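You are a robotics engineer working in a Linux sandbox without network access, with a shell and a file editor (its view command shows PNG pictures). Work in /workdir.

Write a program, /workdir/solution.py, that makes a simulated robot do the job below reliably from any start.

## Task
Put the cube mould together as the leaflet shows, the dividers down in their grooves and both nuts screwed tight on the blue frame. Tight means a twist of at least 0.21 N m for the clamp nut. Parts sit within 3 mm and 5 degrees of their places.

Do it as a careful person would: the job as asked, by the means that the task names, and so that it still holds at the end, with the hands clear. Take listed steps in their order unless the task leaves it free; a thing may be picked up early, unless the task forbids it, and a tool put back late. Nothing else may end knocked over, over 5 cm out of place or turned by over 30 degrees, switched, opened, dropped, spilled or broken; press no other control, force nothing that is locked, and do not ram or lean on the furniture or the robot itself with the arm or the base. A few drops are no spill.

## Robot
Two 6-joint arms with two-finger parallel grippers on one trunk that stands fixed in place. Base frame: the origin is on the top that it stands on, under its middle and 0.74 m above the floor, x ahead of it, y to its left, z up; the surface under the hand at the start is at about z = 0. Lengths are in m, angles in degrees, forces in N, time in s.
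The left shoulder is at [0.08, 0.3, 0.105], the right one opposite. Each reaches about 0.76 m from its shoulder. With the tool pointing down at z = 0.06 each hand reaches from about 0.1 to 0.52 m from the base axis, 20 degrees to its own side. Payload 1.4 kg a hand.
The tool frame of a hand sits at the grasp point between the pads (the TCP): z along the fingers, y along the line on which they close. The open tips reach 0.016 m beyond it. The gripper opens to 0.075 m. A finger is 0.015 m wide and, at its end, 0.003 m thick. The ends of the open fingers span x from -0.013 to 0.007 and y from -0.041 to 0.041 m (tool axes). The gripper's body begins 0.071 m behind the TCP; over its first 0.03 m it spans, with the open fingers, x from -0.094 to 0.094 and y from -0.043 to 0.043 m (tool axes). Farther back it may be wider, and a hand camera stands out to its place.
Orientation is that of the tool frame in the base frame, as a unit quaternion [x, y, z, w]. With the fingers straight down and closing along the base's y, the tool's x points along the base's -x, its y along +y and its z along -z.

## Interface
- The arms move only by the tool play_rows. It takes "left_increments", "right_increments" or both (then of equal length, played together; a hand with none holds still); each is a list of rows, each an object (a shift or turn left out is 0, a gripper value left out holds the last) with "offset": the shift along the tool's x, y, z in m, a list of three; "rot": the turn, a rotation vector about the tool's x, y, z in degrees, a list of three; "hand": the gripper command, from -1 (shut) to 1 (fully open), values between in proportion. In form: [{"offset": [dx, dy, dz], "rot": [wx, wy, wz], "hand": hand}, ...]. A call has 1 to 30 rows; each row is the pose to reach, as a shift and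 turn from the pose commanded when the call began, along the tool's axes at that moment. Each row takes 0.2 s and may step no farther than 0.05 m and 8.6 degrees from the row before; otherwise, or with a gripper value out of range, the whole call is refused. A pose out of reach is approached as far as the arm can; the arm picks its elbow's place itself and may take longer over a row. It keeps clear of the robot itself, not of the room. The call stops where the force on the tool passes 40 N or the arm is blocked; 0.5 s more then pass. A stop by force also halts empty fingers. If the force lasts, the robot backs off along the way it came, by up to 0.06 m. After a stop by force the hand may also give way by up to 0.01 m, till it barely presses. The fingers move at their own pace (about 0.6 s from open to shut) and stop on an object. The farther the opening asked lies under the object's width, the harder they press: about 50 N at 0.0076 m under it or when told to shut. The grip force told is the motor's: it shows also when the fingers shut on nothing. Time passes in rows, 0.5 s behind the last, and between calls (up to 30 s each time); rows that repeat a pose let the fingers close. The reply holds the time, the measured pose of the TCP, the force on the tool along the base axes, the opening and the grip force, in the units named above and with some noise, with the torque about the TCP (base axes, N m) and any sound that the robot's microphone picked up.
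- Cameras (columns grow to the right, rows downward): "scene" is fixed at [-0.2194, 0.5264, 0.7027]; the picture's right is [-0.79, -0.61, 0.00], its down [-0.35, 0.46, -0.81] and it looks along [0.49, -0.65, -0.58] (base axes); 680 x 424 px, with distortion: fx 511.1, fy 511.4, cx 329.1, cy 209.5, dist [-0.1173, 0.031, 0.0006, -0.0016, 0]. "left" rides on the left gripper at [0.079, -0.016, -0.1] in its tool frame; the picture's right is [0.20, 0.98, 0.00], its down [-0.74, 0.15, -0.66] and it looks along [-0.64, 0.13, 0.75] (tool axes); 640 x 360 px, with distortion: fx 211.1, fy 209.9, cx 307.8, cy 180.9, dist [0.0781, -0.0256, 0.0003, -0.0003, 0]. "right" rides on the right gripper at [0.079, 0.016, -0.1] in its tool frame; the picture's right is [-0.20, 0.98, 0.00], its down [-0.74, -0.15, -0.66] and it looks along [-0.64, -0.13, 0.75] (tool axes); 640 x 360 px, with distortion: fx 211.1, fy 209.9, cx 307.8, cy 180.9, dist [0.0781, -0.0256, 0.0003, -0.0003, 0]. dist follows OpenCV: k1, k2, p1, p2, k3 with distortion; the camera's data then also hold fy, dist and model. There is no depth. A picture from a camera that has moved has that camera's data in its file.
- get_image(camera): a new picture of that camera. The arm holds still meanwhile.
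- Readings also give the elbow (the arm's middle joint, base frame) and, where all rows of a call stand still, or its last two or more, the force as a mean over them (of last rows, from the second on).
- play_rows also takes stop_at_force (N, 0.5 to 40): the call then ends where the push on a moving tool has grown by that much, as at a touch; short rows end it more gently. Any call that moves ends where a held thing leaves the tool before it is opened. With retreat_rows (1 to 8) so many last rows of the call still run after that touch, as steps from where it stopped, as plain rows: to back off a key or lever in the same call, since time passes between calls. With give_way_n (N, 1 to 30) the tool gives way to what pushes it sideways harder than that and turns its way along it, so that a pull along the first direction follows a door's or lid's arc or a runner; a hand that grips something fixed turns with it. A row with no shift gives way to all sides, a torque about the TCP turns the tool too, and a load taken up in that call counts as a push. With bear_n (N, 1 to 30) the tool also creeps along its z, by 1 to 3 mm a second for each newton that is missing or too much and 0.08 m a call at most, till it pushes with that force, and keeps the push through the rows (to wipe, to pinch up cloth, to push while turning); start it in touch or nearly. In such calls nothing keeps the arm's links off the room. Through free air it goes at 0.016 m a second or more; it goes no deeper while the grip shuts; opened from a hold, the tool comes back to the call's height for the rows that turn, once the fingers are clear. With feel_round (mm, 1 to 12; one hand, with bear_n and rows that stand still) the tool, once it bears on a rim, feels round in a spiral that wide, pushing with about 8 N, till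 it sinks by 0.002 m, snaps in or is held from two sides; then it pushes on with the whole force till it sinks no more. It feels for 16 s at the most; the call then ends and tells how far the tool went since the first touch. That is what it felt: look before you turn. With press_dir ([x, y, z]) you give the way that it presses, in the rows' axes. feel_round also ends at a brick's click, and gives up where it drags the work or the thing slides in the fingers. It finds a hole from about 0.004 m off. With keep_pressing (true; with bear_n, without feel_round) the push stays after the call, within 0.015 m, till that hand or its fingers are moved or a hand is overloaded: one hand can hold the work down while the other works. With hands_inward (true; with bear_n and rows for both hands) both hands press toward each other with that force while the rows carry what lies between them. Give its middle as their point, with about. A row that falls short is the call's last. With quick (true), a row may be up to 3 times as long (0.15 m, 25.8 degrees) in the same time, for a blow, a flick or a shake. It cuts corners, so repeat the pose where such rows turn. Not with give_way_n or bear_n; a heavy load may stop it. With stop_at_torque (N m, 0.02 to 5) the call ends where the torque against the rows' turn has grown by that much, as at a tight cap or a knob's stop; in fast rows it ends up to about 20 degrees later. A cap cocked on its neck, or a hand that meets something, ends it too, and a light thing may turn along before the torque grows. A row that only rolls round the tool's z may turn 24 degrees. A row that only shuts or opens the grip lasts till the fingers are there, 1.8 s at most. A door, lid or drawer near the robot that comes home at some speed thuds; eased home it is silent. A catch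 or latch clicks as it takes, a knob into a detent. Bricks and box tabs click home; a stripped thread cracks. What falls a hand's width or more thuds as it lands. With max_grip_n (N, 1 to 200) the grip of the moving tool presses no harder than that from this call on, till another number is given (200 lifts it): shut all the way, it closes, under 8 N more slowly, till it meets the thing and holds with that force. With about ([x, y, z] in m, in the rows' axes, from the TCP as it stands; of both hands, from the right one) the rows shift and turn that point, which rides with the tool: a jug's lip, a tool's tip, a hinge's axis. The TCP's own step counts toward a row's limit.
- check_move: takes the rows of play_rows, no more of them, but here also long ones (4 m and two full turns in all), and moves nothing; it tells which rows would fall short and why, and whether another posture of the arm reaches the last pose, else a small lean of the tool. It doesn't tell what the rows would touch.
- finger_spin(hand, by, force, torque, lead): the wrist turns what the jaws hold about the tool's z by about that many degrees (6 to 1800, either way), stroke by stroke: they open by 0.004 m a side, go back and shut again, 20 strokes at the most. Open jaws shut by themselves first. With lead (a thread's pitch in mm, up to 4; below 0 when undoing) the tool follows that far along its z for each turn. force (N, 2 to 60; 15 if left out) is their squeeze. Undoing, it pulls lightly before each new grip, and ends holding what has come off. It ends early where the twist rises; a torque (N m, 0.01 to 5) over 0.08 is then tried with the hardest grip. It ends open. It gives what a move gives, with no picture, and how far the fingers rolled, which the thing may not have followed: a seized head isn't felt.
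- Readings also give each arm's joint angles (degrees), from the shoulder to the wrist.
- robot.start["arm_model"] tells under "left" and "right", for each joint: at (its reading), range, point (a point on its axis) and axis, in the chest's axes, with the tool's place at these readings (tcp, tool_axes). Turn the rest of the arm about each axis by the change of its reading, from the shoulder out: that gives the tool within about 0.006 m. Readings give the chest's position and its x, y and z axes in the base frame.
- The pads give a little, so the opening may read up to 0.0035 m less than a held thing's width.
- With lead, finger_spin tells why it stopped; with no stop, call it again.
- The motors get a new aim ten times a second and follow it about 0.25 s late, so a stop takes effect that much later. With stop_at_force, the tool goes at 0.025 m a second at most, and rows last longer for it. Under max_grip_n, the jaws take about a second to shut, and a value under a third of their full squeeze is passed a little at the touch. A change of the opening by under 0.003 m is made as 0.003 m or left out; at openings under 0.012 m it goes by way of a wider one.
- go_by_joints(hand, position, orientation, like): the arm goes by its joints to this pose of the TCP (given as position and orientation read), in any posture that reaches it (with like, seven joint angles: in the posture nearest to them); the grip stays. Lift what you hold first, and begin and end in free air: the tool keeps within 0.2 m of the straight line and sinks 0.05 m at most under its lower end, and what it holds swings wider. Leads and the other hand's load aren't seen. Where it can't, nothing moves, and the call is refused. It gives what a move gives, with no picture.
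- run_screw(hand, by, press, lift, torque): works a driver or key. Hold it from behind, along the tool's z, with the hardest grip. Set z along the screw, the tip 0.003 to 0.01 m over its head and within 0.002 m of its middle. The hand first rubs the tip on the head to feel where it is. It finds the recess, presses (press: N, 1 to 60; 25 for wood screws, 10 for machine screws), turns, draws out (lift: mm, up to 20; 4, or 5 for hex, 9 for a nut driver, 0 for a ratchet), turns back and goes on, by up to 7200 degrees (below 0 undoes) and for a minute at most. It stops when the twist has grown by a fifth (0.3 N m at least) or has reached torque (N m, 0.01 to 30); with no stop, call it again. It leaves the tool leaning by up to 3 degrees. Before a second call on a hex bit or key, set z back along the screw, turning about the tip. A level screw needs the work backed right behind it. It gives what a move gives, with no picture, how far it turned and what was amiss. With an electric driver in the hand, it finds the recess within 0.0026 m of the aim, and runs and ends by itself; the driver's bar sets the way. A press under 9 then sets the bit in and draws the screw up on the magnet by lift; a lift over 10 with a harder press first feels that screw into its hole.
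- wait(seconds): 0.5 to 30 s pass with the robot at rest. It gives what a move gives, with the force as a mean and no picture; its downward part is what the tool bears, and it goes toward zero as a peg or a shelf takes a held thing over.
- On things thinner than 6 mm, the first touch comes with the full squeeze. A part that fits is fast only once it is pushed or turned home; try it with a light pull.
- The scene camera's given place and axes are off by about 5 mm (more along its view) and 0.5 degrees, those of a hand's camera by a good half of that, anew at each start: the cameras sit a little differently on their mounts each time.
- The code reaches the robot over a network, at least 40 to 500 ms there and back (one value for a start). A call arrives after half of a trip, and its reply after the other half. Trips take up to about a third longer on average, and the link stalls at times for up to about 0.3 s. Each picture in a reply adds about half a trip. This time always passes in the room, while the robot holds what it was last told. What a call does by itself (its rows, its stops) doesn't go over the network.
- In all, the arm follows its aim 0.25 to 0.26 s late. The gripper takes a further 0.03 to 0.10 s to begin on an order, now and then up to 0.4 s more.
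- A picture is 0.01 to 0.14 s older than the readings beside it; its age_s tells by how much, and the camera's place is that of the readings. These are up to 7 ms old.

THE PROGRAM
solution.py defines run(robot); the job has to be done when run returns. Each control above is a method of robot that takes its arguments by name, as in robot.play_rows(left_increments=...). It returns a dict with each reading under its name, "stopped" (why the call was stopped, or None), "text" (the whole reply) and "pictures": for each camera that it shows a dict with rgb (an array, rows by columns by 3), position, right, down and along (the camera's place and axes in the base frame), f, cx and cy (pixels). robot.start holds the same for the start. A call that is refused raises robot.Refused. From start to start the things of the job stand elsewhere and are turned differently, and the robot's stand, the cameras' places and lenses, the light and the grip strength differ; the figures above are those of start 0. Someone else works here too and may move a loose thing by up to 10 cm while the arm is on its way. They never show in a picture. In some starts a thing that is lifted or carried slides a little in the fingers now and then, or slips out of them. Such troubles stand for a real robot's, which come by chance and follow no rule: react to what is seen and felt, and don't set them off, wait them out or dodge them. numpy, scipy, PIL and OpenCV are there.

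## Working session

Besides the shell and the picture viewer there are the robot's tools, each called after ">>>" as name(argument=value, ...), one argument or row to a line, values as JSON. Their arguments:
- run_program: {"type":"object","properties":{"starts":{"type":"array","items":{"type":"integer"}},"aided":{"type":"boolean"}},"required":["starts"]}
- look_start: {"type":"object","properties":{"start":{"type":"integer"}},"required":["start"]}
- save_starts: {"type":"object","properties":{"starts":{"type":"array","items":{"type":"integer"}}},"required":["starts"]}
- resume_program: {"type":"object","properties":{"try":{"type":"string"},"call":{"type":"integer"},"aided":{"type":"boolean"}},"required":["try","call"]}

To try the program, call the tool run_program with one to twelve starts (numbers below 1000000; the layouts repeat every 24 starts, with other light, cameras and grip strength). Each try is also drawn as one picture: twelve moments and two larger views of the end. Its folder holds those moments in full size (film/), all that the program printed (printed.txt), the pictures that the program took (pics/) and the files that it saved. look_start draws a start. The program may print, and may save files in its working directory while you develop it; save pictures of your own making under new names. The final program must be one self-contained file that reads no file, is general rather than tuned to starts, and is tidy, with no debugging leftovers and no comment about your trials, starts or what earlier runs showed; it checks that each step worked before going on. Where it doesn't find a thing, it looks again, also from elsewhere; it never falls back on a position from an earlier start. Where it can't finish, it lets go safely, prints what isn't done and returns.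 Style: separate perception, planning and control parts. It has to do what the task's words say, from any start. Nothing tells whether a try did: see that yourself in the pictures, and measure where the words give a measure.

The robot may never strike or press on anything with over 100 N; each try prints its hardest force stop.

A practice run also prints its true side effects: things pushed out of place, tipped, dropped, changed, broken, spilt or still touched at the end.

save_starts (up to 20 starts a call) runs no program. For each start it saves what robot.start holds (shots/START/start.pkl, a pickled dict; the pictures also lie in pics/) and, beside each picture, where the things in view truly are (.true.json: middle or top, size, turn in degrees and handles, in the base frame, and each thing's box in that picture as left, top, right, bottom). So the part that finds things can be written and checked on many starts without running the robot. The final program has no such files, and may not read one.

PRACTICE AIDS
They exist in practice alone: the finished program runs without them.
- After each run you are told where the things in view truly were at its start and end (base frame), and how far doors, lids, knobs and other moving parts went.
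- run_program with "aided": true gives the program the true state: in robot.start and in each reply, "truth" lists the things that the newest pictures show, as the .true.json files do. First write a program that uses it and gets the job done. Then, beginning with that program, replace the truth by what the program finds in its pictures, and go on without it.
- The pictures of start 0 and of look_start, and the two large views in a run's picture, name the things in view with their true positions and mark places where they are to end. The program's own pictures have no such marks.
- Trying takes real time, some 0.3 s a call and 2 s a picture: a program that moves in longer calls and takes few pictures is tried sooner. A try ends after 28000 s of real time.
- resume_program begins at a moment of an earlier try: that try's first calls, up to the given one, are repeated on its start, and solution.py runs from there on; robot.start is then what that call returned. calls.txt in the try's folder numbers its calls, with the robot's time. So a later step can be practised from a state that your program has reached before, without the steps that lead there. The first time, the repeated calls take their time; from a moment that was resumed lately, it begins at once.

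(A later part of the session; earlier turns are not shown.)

View /workdir/pics/plans.png

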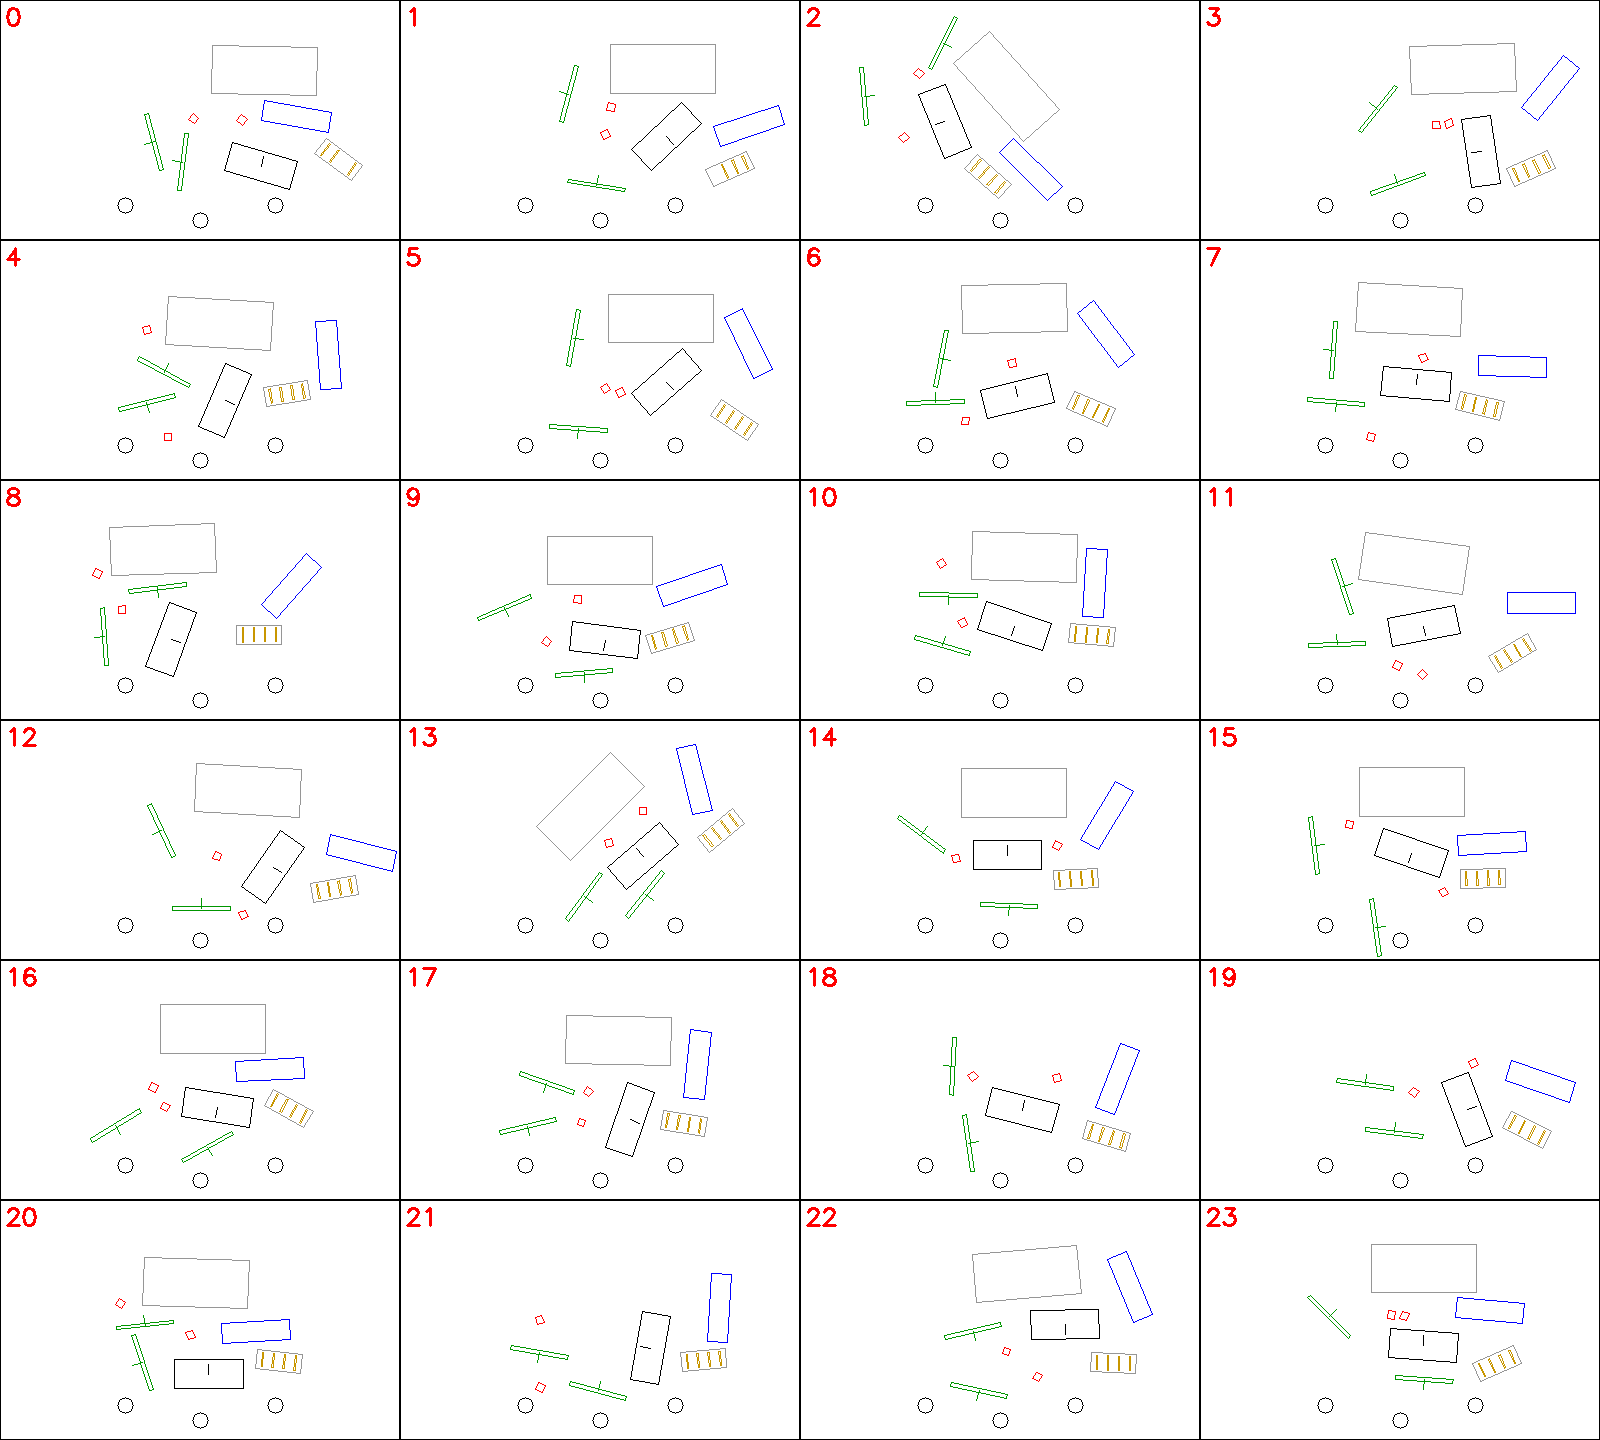

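View /workdir/pics/scenes0.png

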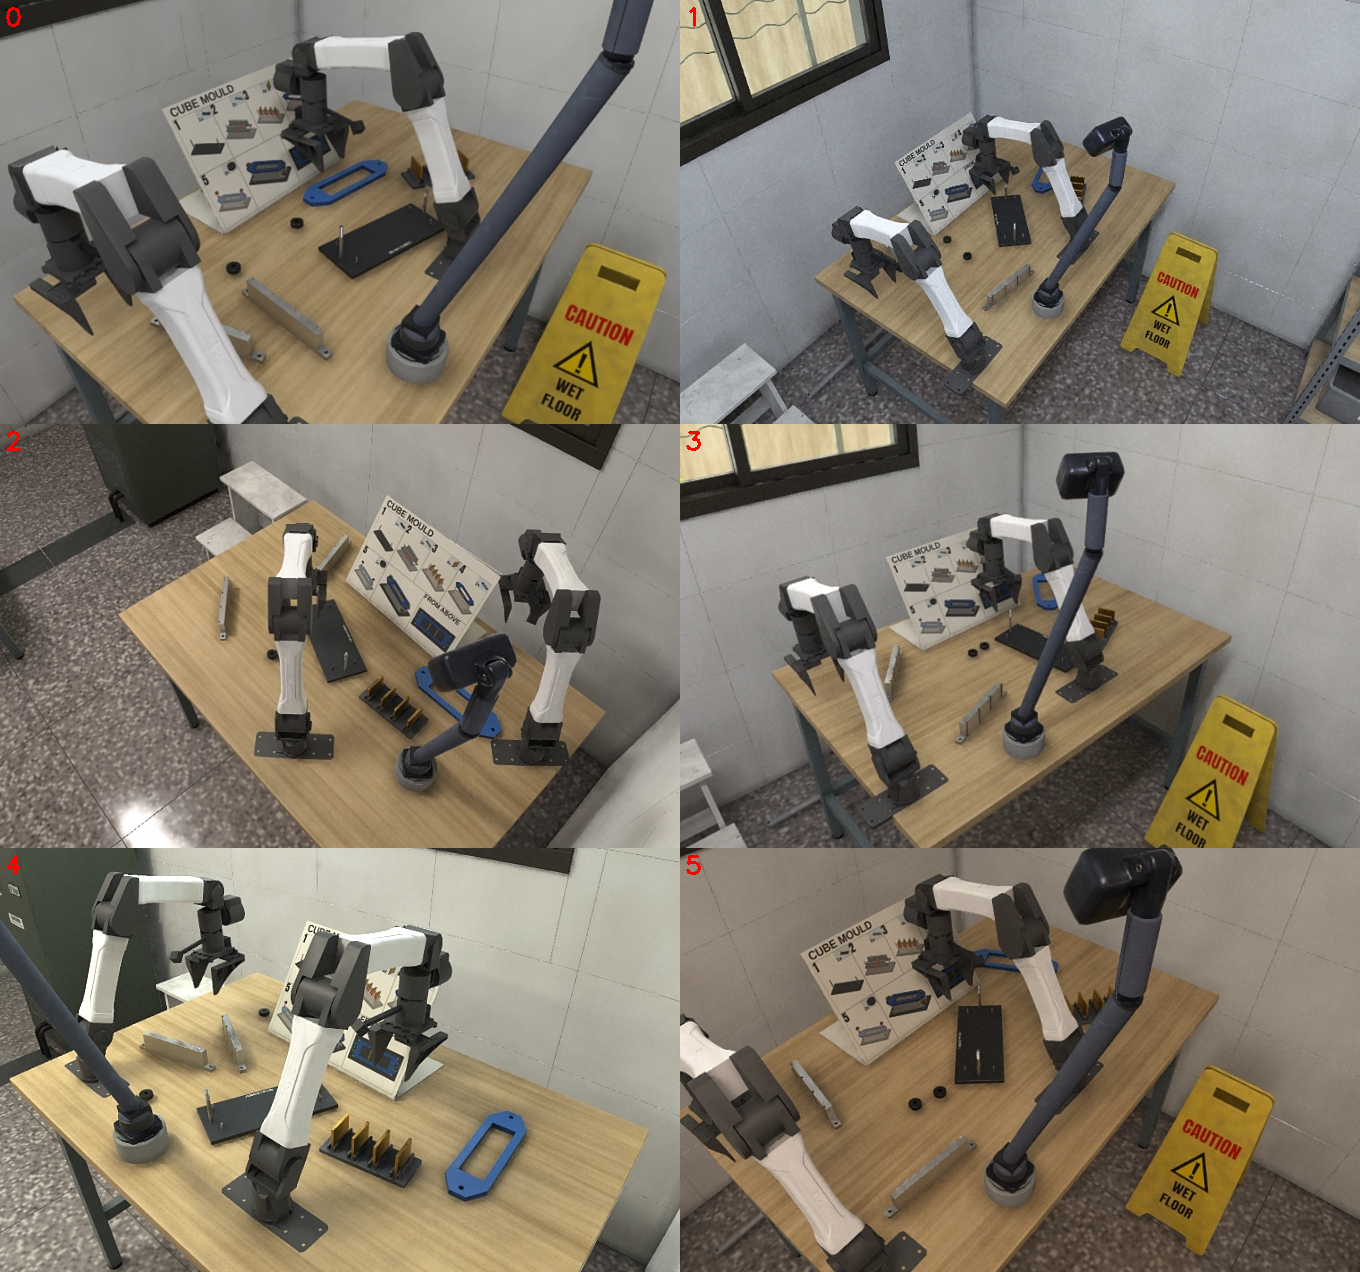

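```bash
mkdir -p /workdir/dev; cd /workdir; cat > dev/lib0.py <<'E'
import numpy as np, cv2, pickle, time
from scipy.spatial.transform import Rotation as Rot
np.set_printoptions(precision=4,suppress=True,linewidth=160)
DOWN=np.diag([-1.,1.,-1.])
def Rz(a): return Rot.from_euler('z',a,degrees=True).as_matrix()
def Ry(a): return Rot.from_euler('y',a,degrees=True).as_matrix()
def Rx(a): return Rot.from_euler('x',a,degrees=True).as_matrix()
class Arm:
    def __init__(s,robot,side):
        s.r=robot;s.side=side;s.last=robot.start
        p,R=s.meas(); s.p=p.copy(); s.R=R.copy()
    def meas(s,rep=None):
        rep=rep or s.last
        return np.array(rep[s.side+'_position']),Rot.from_quat(rep[s.side+'_orientation']).as_matrix()
    def move(s,p,R,hand=None,step=0.04,astep=8,hold=1,**kw):
        p=np.array(p,float)
        d=s.R.T@(p-s.p); w=Rot.from_matrix(s.R.T@R).as_rotvec(degrees=True)
        n=int(max(1,np.ceil(np.linalg.norm(d)/step),np.ceil(np.linalg.norm(w)/astep)))
        if n>28:
            s.move(s.p+(p-s.p)/2,s.R@Rot.from_rotvec(w/2,degrees=True).as_matrix(),hand,step,astep,0,**kw)
            return s.move(p,R,hand,step,astep,hold,**kw)
        rows=[dict(offset=list(d*k/n),rot=list(w*k/n)) for k in list(range(1,n+1))+[n]*hold]
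        if hand is not None:
            for r in rows: r['hand']=hand
        s.last=s.r.play_rows(**{s.side+'_increments':rows},**kw)
        s.p=p;s.R=R
        mp,mR=s.meas()
        print(s.side,'cmd',p,'err',(mp-p)*1000,Rot.from_matrix(mR@R.T).as_rotvec(degrees=True),'F',s.last[s.side+'_ft_force'],'q',s.last[s.side+'_joint angles'],s.last['stopped'],list(s.last.get('pictures',{})))
        return s.last
    def pic(s,name=None):
        rep=s.r.get_image(camera=s.side)
        if name: pickle.dump(rep,open(name+'.pkl','wb'))
        return rep
E
cat dev/lib0.py > solution.py; cat >> solution.py <<'E'
def run(robot):
    R=Arm(robot,'right');L=Arm(robot,'left')
    r=R.move([0.36,-0.27,0.25],DOWN)
    print(r['text'])
    r=R.pic('a0'); print(r['text']); print(r.keys())
    print(robot.check_move(right_increments=[dict(offset=[0,0,-0.3],rot=[0,0,0])]))
    R.move([0.42,-0.26,0.24],Ry(-25)@DOWN); R.pic('a1')
    R.move([0.42,-0.18,0.22],Ry(-25)@DOWN); R.pic('a2')
    R.move([0.42,-0.36,0.22],Ry(-25)@DOWN); R.pic('a3')
    R.move([0.44,-0.36,0.12],Ry(-15)@DOWN); R.pic('a4')
    R.move([0.44,-0.20,0.12],Ry(-15)@DOWN); R.pic('a5')
    R.move([0.22,-0.25,0.16],Ry(20)@DOWN); R.pic('a6')
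    R.move([0.25,-0.55,0.12],Rz(-36)@DOWN); R.pic('a7')
    L.move([0.3,0.18,0.12],Rz(-60)@DOWN); L.pic('a8')
    L.move([0.24,0.08,0.1],Rz(-80)@DOWN); L.pic('a9')
    L.move([0.40,0.03,0.06],Rz(-40)@DOWN); L.pic('a10')
E
```

```text
(no output)
```

>>> run_program(
  starts=[0],
  aided=true,
)

```text
start 0: the program ran to its end; ended at 19 s after 23 calls; force stops 1, the hardest at 40 N; side effects: cm holder is still touched; cm divider0 is still touched; picture: runs/004_start0/film.png
truly, at the start (base frame, m): mould base middle [0.215, -0.244, 0.047], turned -106.0 degrees; grooved wall middle [0.313, 0.184, 0.025], turned 15.0 degrees; grooved wall middle [0.232, 0.069, 0.025], turned -7.0 degrees; mould divider middle [0.281, -0.502, 0.035], turned -126.0 degrees; mould divider middle [0.255, -0.537, 0.035], turned -126.0 degrees; mould divider middle [0.204, -0.608, 0.035], turned -126.0 degrees; filling frame middle [0.415, -0.386, 0.006], turned -100.0 degrees; clamp nut middle [0.405, 0.025, 0.008], turned -39.0 degrees; clamp nut middle [0.4, -0.168, 0.008], turned 137.0 degrees; leaflet middle [0.598, -0.259, 0.133], turned -91.0 degrees; divider holder middle [0.242, -0.555, 0.011], turned -126.0 degrees
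truly, at the end (base frame, m): mould base middle [0.215, -0.244, 0.047], turned -106.0 degrees; grooved wall middle [0.313, 0.184, 0.025], turned 15.0 degrees; grooved wall middle [0.232, 0.069, 0.025], turned -7.0 degrees; mould divider middle [0.268, -0.624, 0.035], turned -135.0 degrees; mould divider middle [0.237, -0.653, 0.035], turned -135.0 degrees; mould divider middle [0.207, -0.683, 0.035], turned -135.0 degrees; mould divider middle [0.174, -0.715, 0.035], turned -135.0 degrees; filling frame middle [0.415, -0.386, 0.006], turned -100.0 degrees; clamp nut middle [0.405, 0.025, 0.008], turned -39.0 degrees; clamp nut middle [0.4, -0.168, 0.008], turned 137.0 degrees; divider holder middle [0.223, -0.667, 0.011], turned -135.0 degrees; leaflet middle [0.598, -0.259, 0.133], turned -91.0 degrees
der', 'centre': [0.204, -0.608, 0.035], 'size': [0.006, 0.057, 0.05], 'yaw': -126.0, 'tilt': 0, 'foot_top_z': [0.01, 0.06]}, {'name': 'filling frame', 'centre': [0.415, -0.386, 0.006], 'size': [0.272, 0.082, 0.012], 'yaw': -100.0, 'tilt': 0, 'foot_top_z': [0.0, 0.012]}, {'name': 'clamp nut', 'centre': [0.405, 0.025, 0.008], 'size': [0.029, 0.029, 0.016], 'yaw': -39.0, 'tilt': 0, 'foot_top_z': [0.0, 0.016]}, {'name': 'clamp nut', 'centre': [0.4, -0.168, 0.008], 'size': [0.029, 0.029, 0.016], 'yaw': 137.0, 'tilt': 0, 'foot_top_z': [0.0, 0.016]}, {'name': 'leaflet', 'centre': [0.598, -0.259, 0.133], 'size': [0.42, 0.193, 0.265], 'yaw': -91.0, 'tilt': 0, 'foot_top_z': [0.0, 0.265]}, {'name': 'divider holder', 'centre': [0.242, -0.555, 0.011], 'size': [0.18, 0.076, 0.022], 'yaw': -126.0, 'tilt': 0, 'foot_top_z': [0.0, 0.022]}], 'pictures': {}}
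right cmd [ 0.42 -0.26  0.24] err [  27.   -20.1 -100.3] [0.2238 1.5709 0.0496] F [3.3, -0.5, 1.7] q [3.0, 13.3, 0.0, 86.9, 56.4, 91.0, 2.8] None []
right cmd [ 0.42 -0.18  0.22] err [ 25.2 -20.4 -97.8] [0.3108 1.3466 0.1862] F [0.1, -0.9, -0.4] q [15.4, 15.5, 0.0, 88.1, 53.4, 95.8, 14.1] None []
right cmd [ 0.42 -0.36  0.22] err [  26.7  -22.6 -101.2] [-0.199   1.0987 -0.1615] F [-1.8, 0.3, -0.7] q [-12.8, 14.8, 0.0, 89.8, 52.0, 85.0, -11.7] None []
right cmd [ 0.44 -0.36  0.12] err [ 21.7 -20.5 -90.9] [ 0.3558  0.5225 -0.0687] F [2.1, 0.4, 0.2] q [-11.5, 29.1, 0.0, 89.1, 47.7, 86.8, -10.9] stopped in row 4 (right hand): the force on the tool passed its limit at 40 N (the readings are from after the stop); the commanded pose is now the measured one []
right cmd [ 0.44 -0.2   0.12] err [ 21.5 -20.2 -89.3] [0.4543 0.2952 0.0598] F [-2.2, -1.2, -1.1] q [11.0, 28.6, 0.0, 89.5, 47.4, 92.3, 10.7] None []
right cmd [ 0.22 -0.25  0.16] err [ 21.  -20.6 -89.7] [-0.0731  0.3944  0.2457] F [1.1, 0.1, 0.1] q [6.1, 10.8, 0.0, 112.5, 77.0, 88.0, 5.5] None []
right cmd [ 0.25 -0.55  0.12] err [ 19.6 -11.4 -80.9] [ 1.1497  1.3133 -0.3625] F [0.6, 3.9, 5.0] q [-49.5, 27.1, 0.0, 90.9, 63.6, 90.1, -13.2] None []
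left cmd [0.3  0.18 0.12] err [ 0.6  0.5 -0.2] [-0.042   0.1566  0.5102] F [1.8, -0.4, -0.3] q [30.9, 7.5, 0.0, 97.7, 74.9, 89.8, -28.6] None []
left cmd [0.24 0.08 0.1 ] err [-0.2 -0.3  0. ] [ 0.0596  0.2494 -0.0956] F [-0.6, 1.4, -0.9] q [54.5, 11.6, 0.0, 97.5, 71.1, 89.9, -25.6] None []
left cmd [0.4  0.03 0.06] err [ 0.4 -1.8 -1.3] [-0.4406 -0.2054 -0.6025] F [2.2, -2.3, 0.2] q [38.7, 51.8, 0.0, 44.8, 83.0, 89.8, -1.9] None []
```

```bash
cd /workdir; ls runs/004_start0 runs/004_start0/*/; cut -c1-700 runs/004_start0/printed.txt | head -60; cat runs/004_start0/calls.txt | cut -c1-200
```

```text
runs/004_start0:
a0.pkl
a1.pkl
a10.pkl
a2.pkl
a3.pkl
a4.pkl
a5.pkl
a6.pkl
a7.pkl
a8.pkl
a9.pkl
calls.txt
film
film.png
pics
printed.txt
solution.py

runs/004_start0/film/:
00_0s.png
01_0s.png
02_6s.png
03_6s.png
04_6s.png
05_11s.png
06_11s.png
07_18s.png
08_18s.png
09_18s.png
10_19s.png
11_19s.png

runs/004_start0/pics/:
000_left.json
000_left.png
000_right.json
000_right.png
000_scene.json
000_scene.png
002_right.json
002_right.png
005_right.json
005_right.png
007_right.json
007_right.png
010_right.json
010_right.png
012_right.json
012_right.png
014_right.json
014_right.png
017_right.json
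017_right.png
019_right.json
019_right.png
021_left.json
021_left.png
024_left.json
024_left.png
026_left.json
026_left.png
right cmd [ 0.36 -0.27  0.25] err [  28.2  -20.5 -101.5] [0.2292 1.7187 0.2292] F [-0.2, -0.6, -0.4] q [1.4, 24.8, 0.0, 69.2, 87.7, 89.8, 1.2] None []
clock: 1.0
left_position: [0.3985, 0.2962, 0.1102]
left_orientation: [0.001, 1.0, -0.003, -0.01]
left_ft_force: [0.5, -0.1, 0.8]
left_moment: [-0.01, 0.01, 0.01]
left_finger_gap: 0.075
left_finger_force: 0.1
left_joint angles: [0.5, 25.8, 0.0, 76.4, 78.9, 89.7, 0.4]
left_elbow: [0.195, 0.299, 0.343]
right_position: [0.3882, -0.2905, 0.1485]
right_orientation: [-0.002, 1.0, 0.002, -0.015]
right_ft_force: [-0.2, -0.6, -0.4]
right_moment: [0.03, -0.03, 0.0]
right_finger_gap: 0.075
right_finger_force: 0.0
right_joint angles: [1.4, 24.8, 0.0, 69.2, 87.7, 89.8, 1.2]
right_elbow: [0.1909, -0.2971, 0.3452]
right hand out of reach, approached as far as the arm can: row 2 (row 2: joint 4 at its end (1 is at the shoulder); short by 0.035 m and 0.0 degrees)
right joints allow a turn about the tool's z of: [120.0, -120.0]
chest position: [0.0001, -0.0001, 0.105]
chest axes: [[1.0, 0.0, 0.0], [0.0, 1.0, 0.0], [0.0, 0.0, 1.0]]
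taken
dict_keys(['stopped', 'text', 'taken', 'truth', 'pictures'])
{'stopped': None, 'text': 'right hand would fall short: row 1 (row 1: joint 4 at its end (1 is at the shoulder); short by 0.299 m and 0.0 degrees; no clear posture reaches the last pose from here)', 'right hand would fall short': 'row 1 (row 1: joint 4 at its end (1 is at the shoulder); short by 0.299 m and 0.0 degrees; no clear posture reaches the last pose from here)', 'truth': [{'name': 'mould base', 'centre': [0.215, -0.244, 0.047], 'size': [0.274, 0.116, 0.094], 'yaw': -106.0, 'tilt': 0, 'foot_top_z': [0.0, 0.094]}, {'name': 'grooved wall', 'centre': [0.313, 0.184, 0.025], 'size': [0.23, 0.016, 0.05], 'yaw': 15.0, 'tilt': 0, 'foot_top_z': [0.0, 0.05]}, {'name': 'grooved wall', 'centre':
right cmd [ 0.42 -0.26  0.24] err [  27.   -20.1 -100.3] [0.2238 1.5709 0.0496] F [3.3, -0.5, 1.7] q [3.0, 13.3, 0.0, 86.9, 56.4, 91.0, 2.8] None []
right cmd [ 0.42 -0.18  0.22] err [ 25.2 -20.4 -97.8] [0.3108 1.3466 0.1862] F [0.1, -0.9, -0.4] q [15.4, 15.5, 0.0, 88.1, 53.4, 95.8, 14.1] None []
right cmd [ 0.42 -0.36  0.22] err [  26.7  -22.6 -101.2] [-0.199   1.0987 -0.1615] F [-1.8, 0.3, -0.7] q [-12.8, 14.8, 0.0, 89.8, 52.0, 85.0, -11.7] None []
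right cmd [ 0.44 -0.36  0.12] err [ 21.7 -20.5 -90.9] [ 0.3558  0.5225 -0.0687] F [2.1, 0.4, 0.2] q [-11.5, 29.1, 0.0, 89.1, 47.7, 86.8, -10.9] stopped in row 4 (right hand): the force on the tool passed its limit at 40 N (the readings are from after the stop); the commanded pose is now the measured one []
right cmd [ 0.44 -0.2   0.12] err [ 21.5 -20.2 -89.3] [0.4543 0.2952 0.0598] F [-2.2, -1.2, -1.1] q [11.0, 28.6, 0.0, 89.5, 47.4, 92.3, 10.7] None []
right cmd [ 0.22 -0.25  0.16] err [ 21.  -20.6 -89.7] [-0.0731  0.3944  0.2457] F [1.1, 0.1, 0.1] q [6.1, 10.8, 0.0, 112.5, 77.0, 88.0, 5.5] None []
right cmd [ 0.25 -0.55  0.12] err [ 19.6 -11.4 -80.9] [ 1.1497  1.3133 -0.3625] F [0.6, 3.9, 5.0] q [-49.5, 27.1, 0.0, 90.9, 63.6, 90.1, -13.2] None []
left cmd [0.3  0.18 0.12] err [ 0.6  0.5 -0.2] [-0.042   0.1566  0.5102] F [1.8, -0.4, -0.3] q [30.9, 7.5, 0.0, 97.7, 74.9, 89.8, -28.6] None []
left cmd [0.24 0.08 0.1 ] err [-0.2 -0.3  0. ] [ 0.0596  0.2494 -0.0956] F [-0.6, 1.4, -0.9] q [54.5, 11.6, 0.0, 97.5, 71.1, 89.9, -25.6] None []
left cmd [0.4  0.03 0.06] err [ 0.4 -1.8 -1.3] [-0.4406 -0.2054 -0.6025] F [2.2, -2.3, 0.2] q [38.7, 51.8, 0.0, 44.8, 83.0, 89.8, -1.9] None []
1 1.0 s play_rows
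2 1.0 s get_image
3 1.1 s check_move
4 2.6 s play_rows
5 2.7 s get_image
6 4.1 s play_rows
7 4.1 s get_image
8 5.9 s play_rows
9 6.0 s get_image
10 7.4 s play_rows
11 7.5 s get_image
12 9.1 s play_rows
13 9.2 s get_image
14 11.2 s play_rows
15 11.2 s get_image
16 13.6 s play_rows
17 13.7 s get_image
18 16.1 s play_rows
19 16.1 s get_image
20 17.5 s play_rows
21 17.6 s get_image
22 19.4 s play_rows
23 19.4 s get_image
```

```bash
cd /workdir; cat > dev/mont.py <<'E'
import sys,cv2,numpy as np
def mont(files,out,cols=2,scale=1.0,crop=None,label=True):
    ims=[]
    for f in files:
        im=cv2.imread(f) if isinstance(f,str) else f
        if crop: im=im[crop[1]:crop[3],crop[0]:crop[2]]
        if scale!=1: im=cv2.resize(im,None,fx=scale,fy=scale,interpolation=cv2.INTER_CUBIC if scale>1 else cv2.INTER_AREA)
        im=im.copy()
        if isinstance(f,str) and label: cv2.putText(im,f.split('/')[-1][:-4],(3,14),0,0.45,(0,0,255),1)
        ims.append(im)
    h=max(i.shape[0] for i in ims);w=max(i.shape[1] for i in ims)
    ims=[cv2.copyMakeBorder(i,0,h-i.shape[0],0,w-i.shape[1],0) for i in ims]
    while len(ims)%cols: ims.append(np.zeros_like(ims[0]))
    cv2.imwrite(out,np.vstack([np.hstack(ims[i:i+cols]) for i in range(0,len(ims),cols)]))
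if __name__=='__main__':
    mont(sys.argv[4:],sys.argv[1],int(sys.argv[2]),float(sys.argv[3]))
E
P=runs/004_start0/pics; python3 dev/mont.py pics/m.png 2 1 $P/005_right.png $P/007_right.png $P/010_right.png $P/017_right.png $P/021_left.png $P/024_left.png $P/026_left.png $P/019_right.png
```

```text
(no output)
```

View /workdir/pics/m.png

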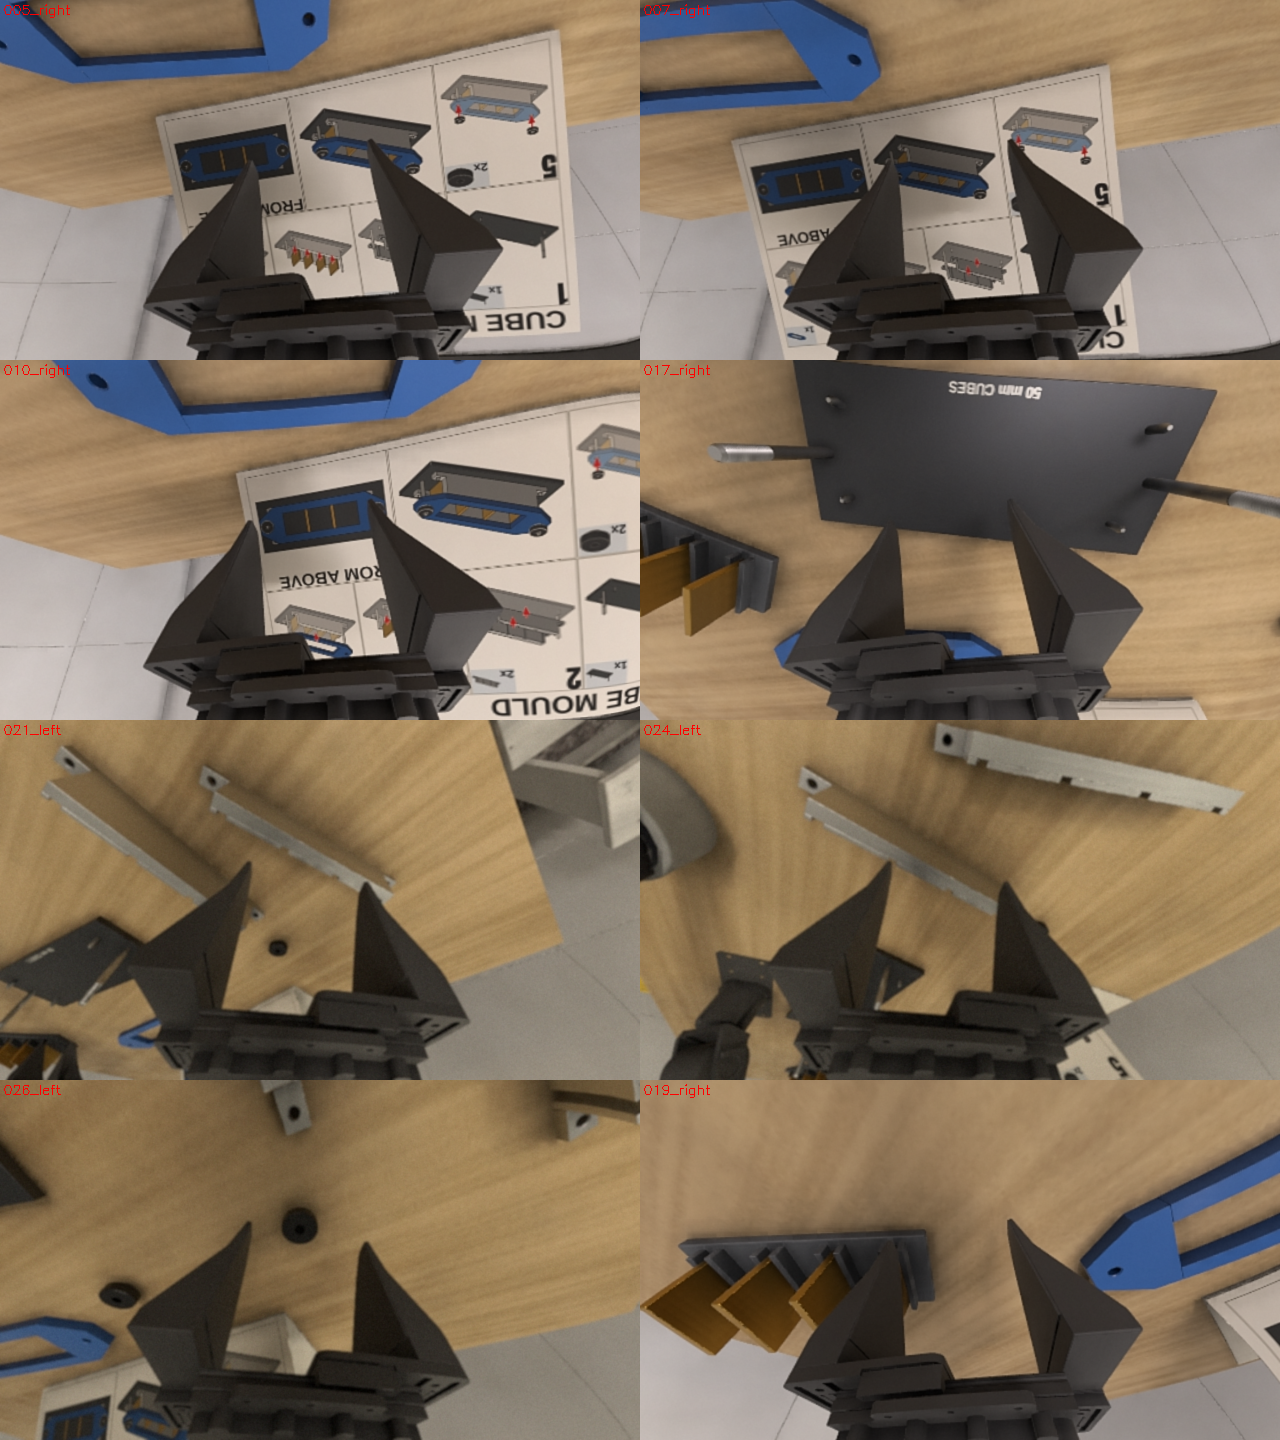

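```bash
cd /workdir; python3 -c "
import cv2,numpy as np
a=cv2.imread('runs/004_start0/pics/010_right.png')[::-1,::-1]
b=cv2.imread('runs/004_start0/pics/007_right.png')[::-1,::-1]
c=cv2.imread('runs/004_start0/pics/005_right.png')[::-1,::-1]
f=lambda i:cv2.resize(i,None,fx=3,fy=3,interpolation=cv2.INTER_CUBIC)
cv2.imwrite('pics/m.png',np.vstack([f(a[0:290,0:420]),f(c[20:320,60:480])]))
print(cv2.imread('runs/004_start0/film.png').shape)
"
```

```text
(1000, 1280, 3)
```

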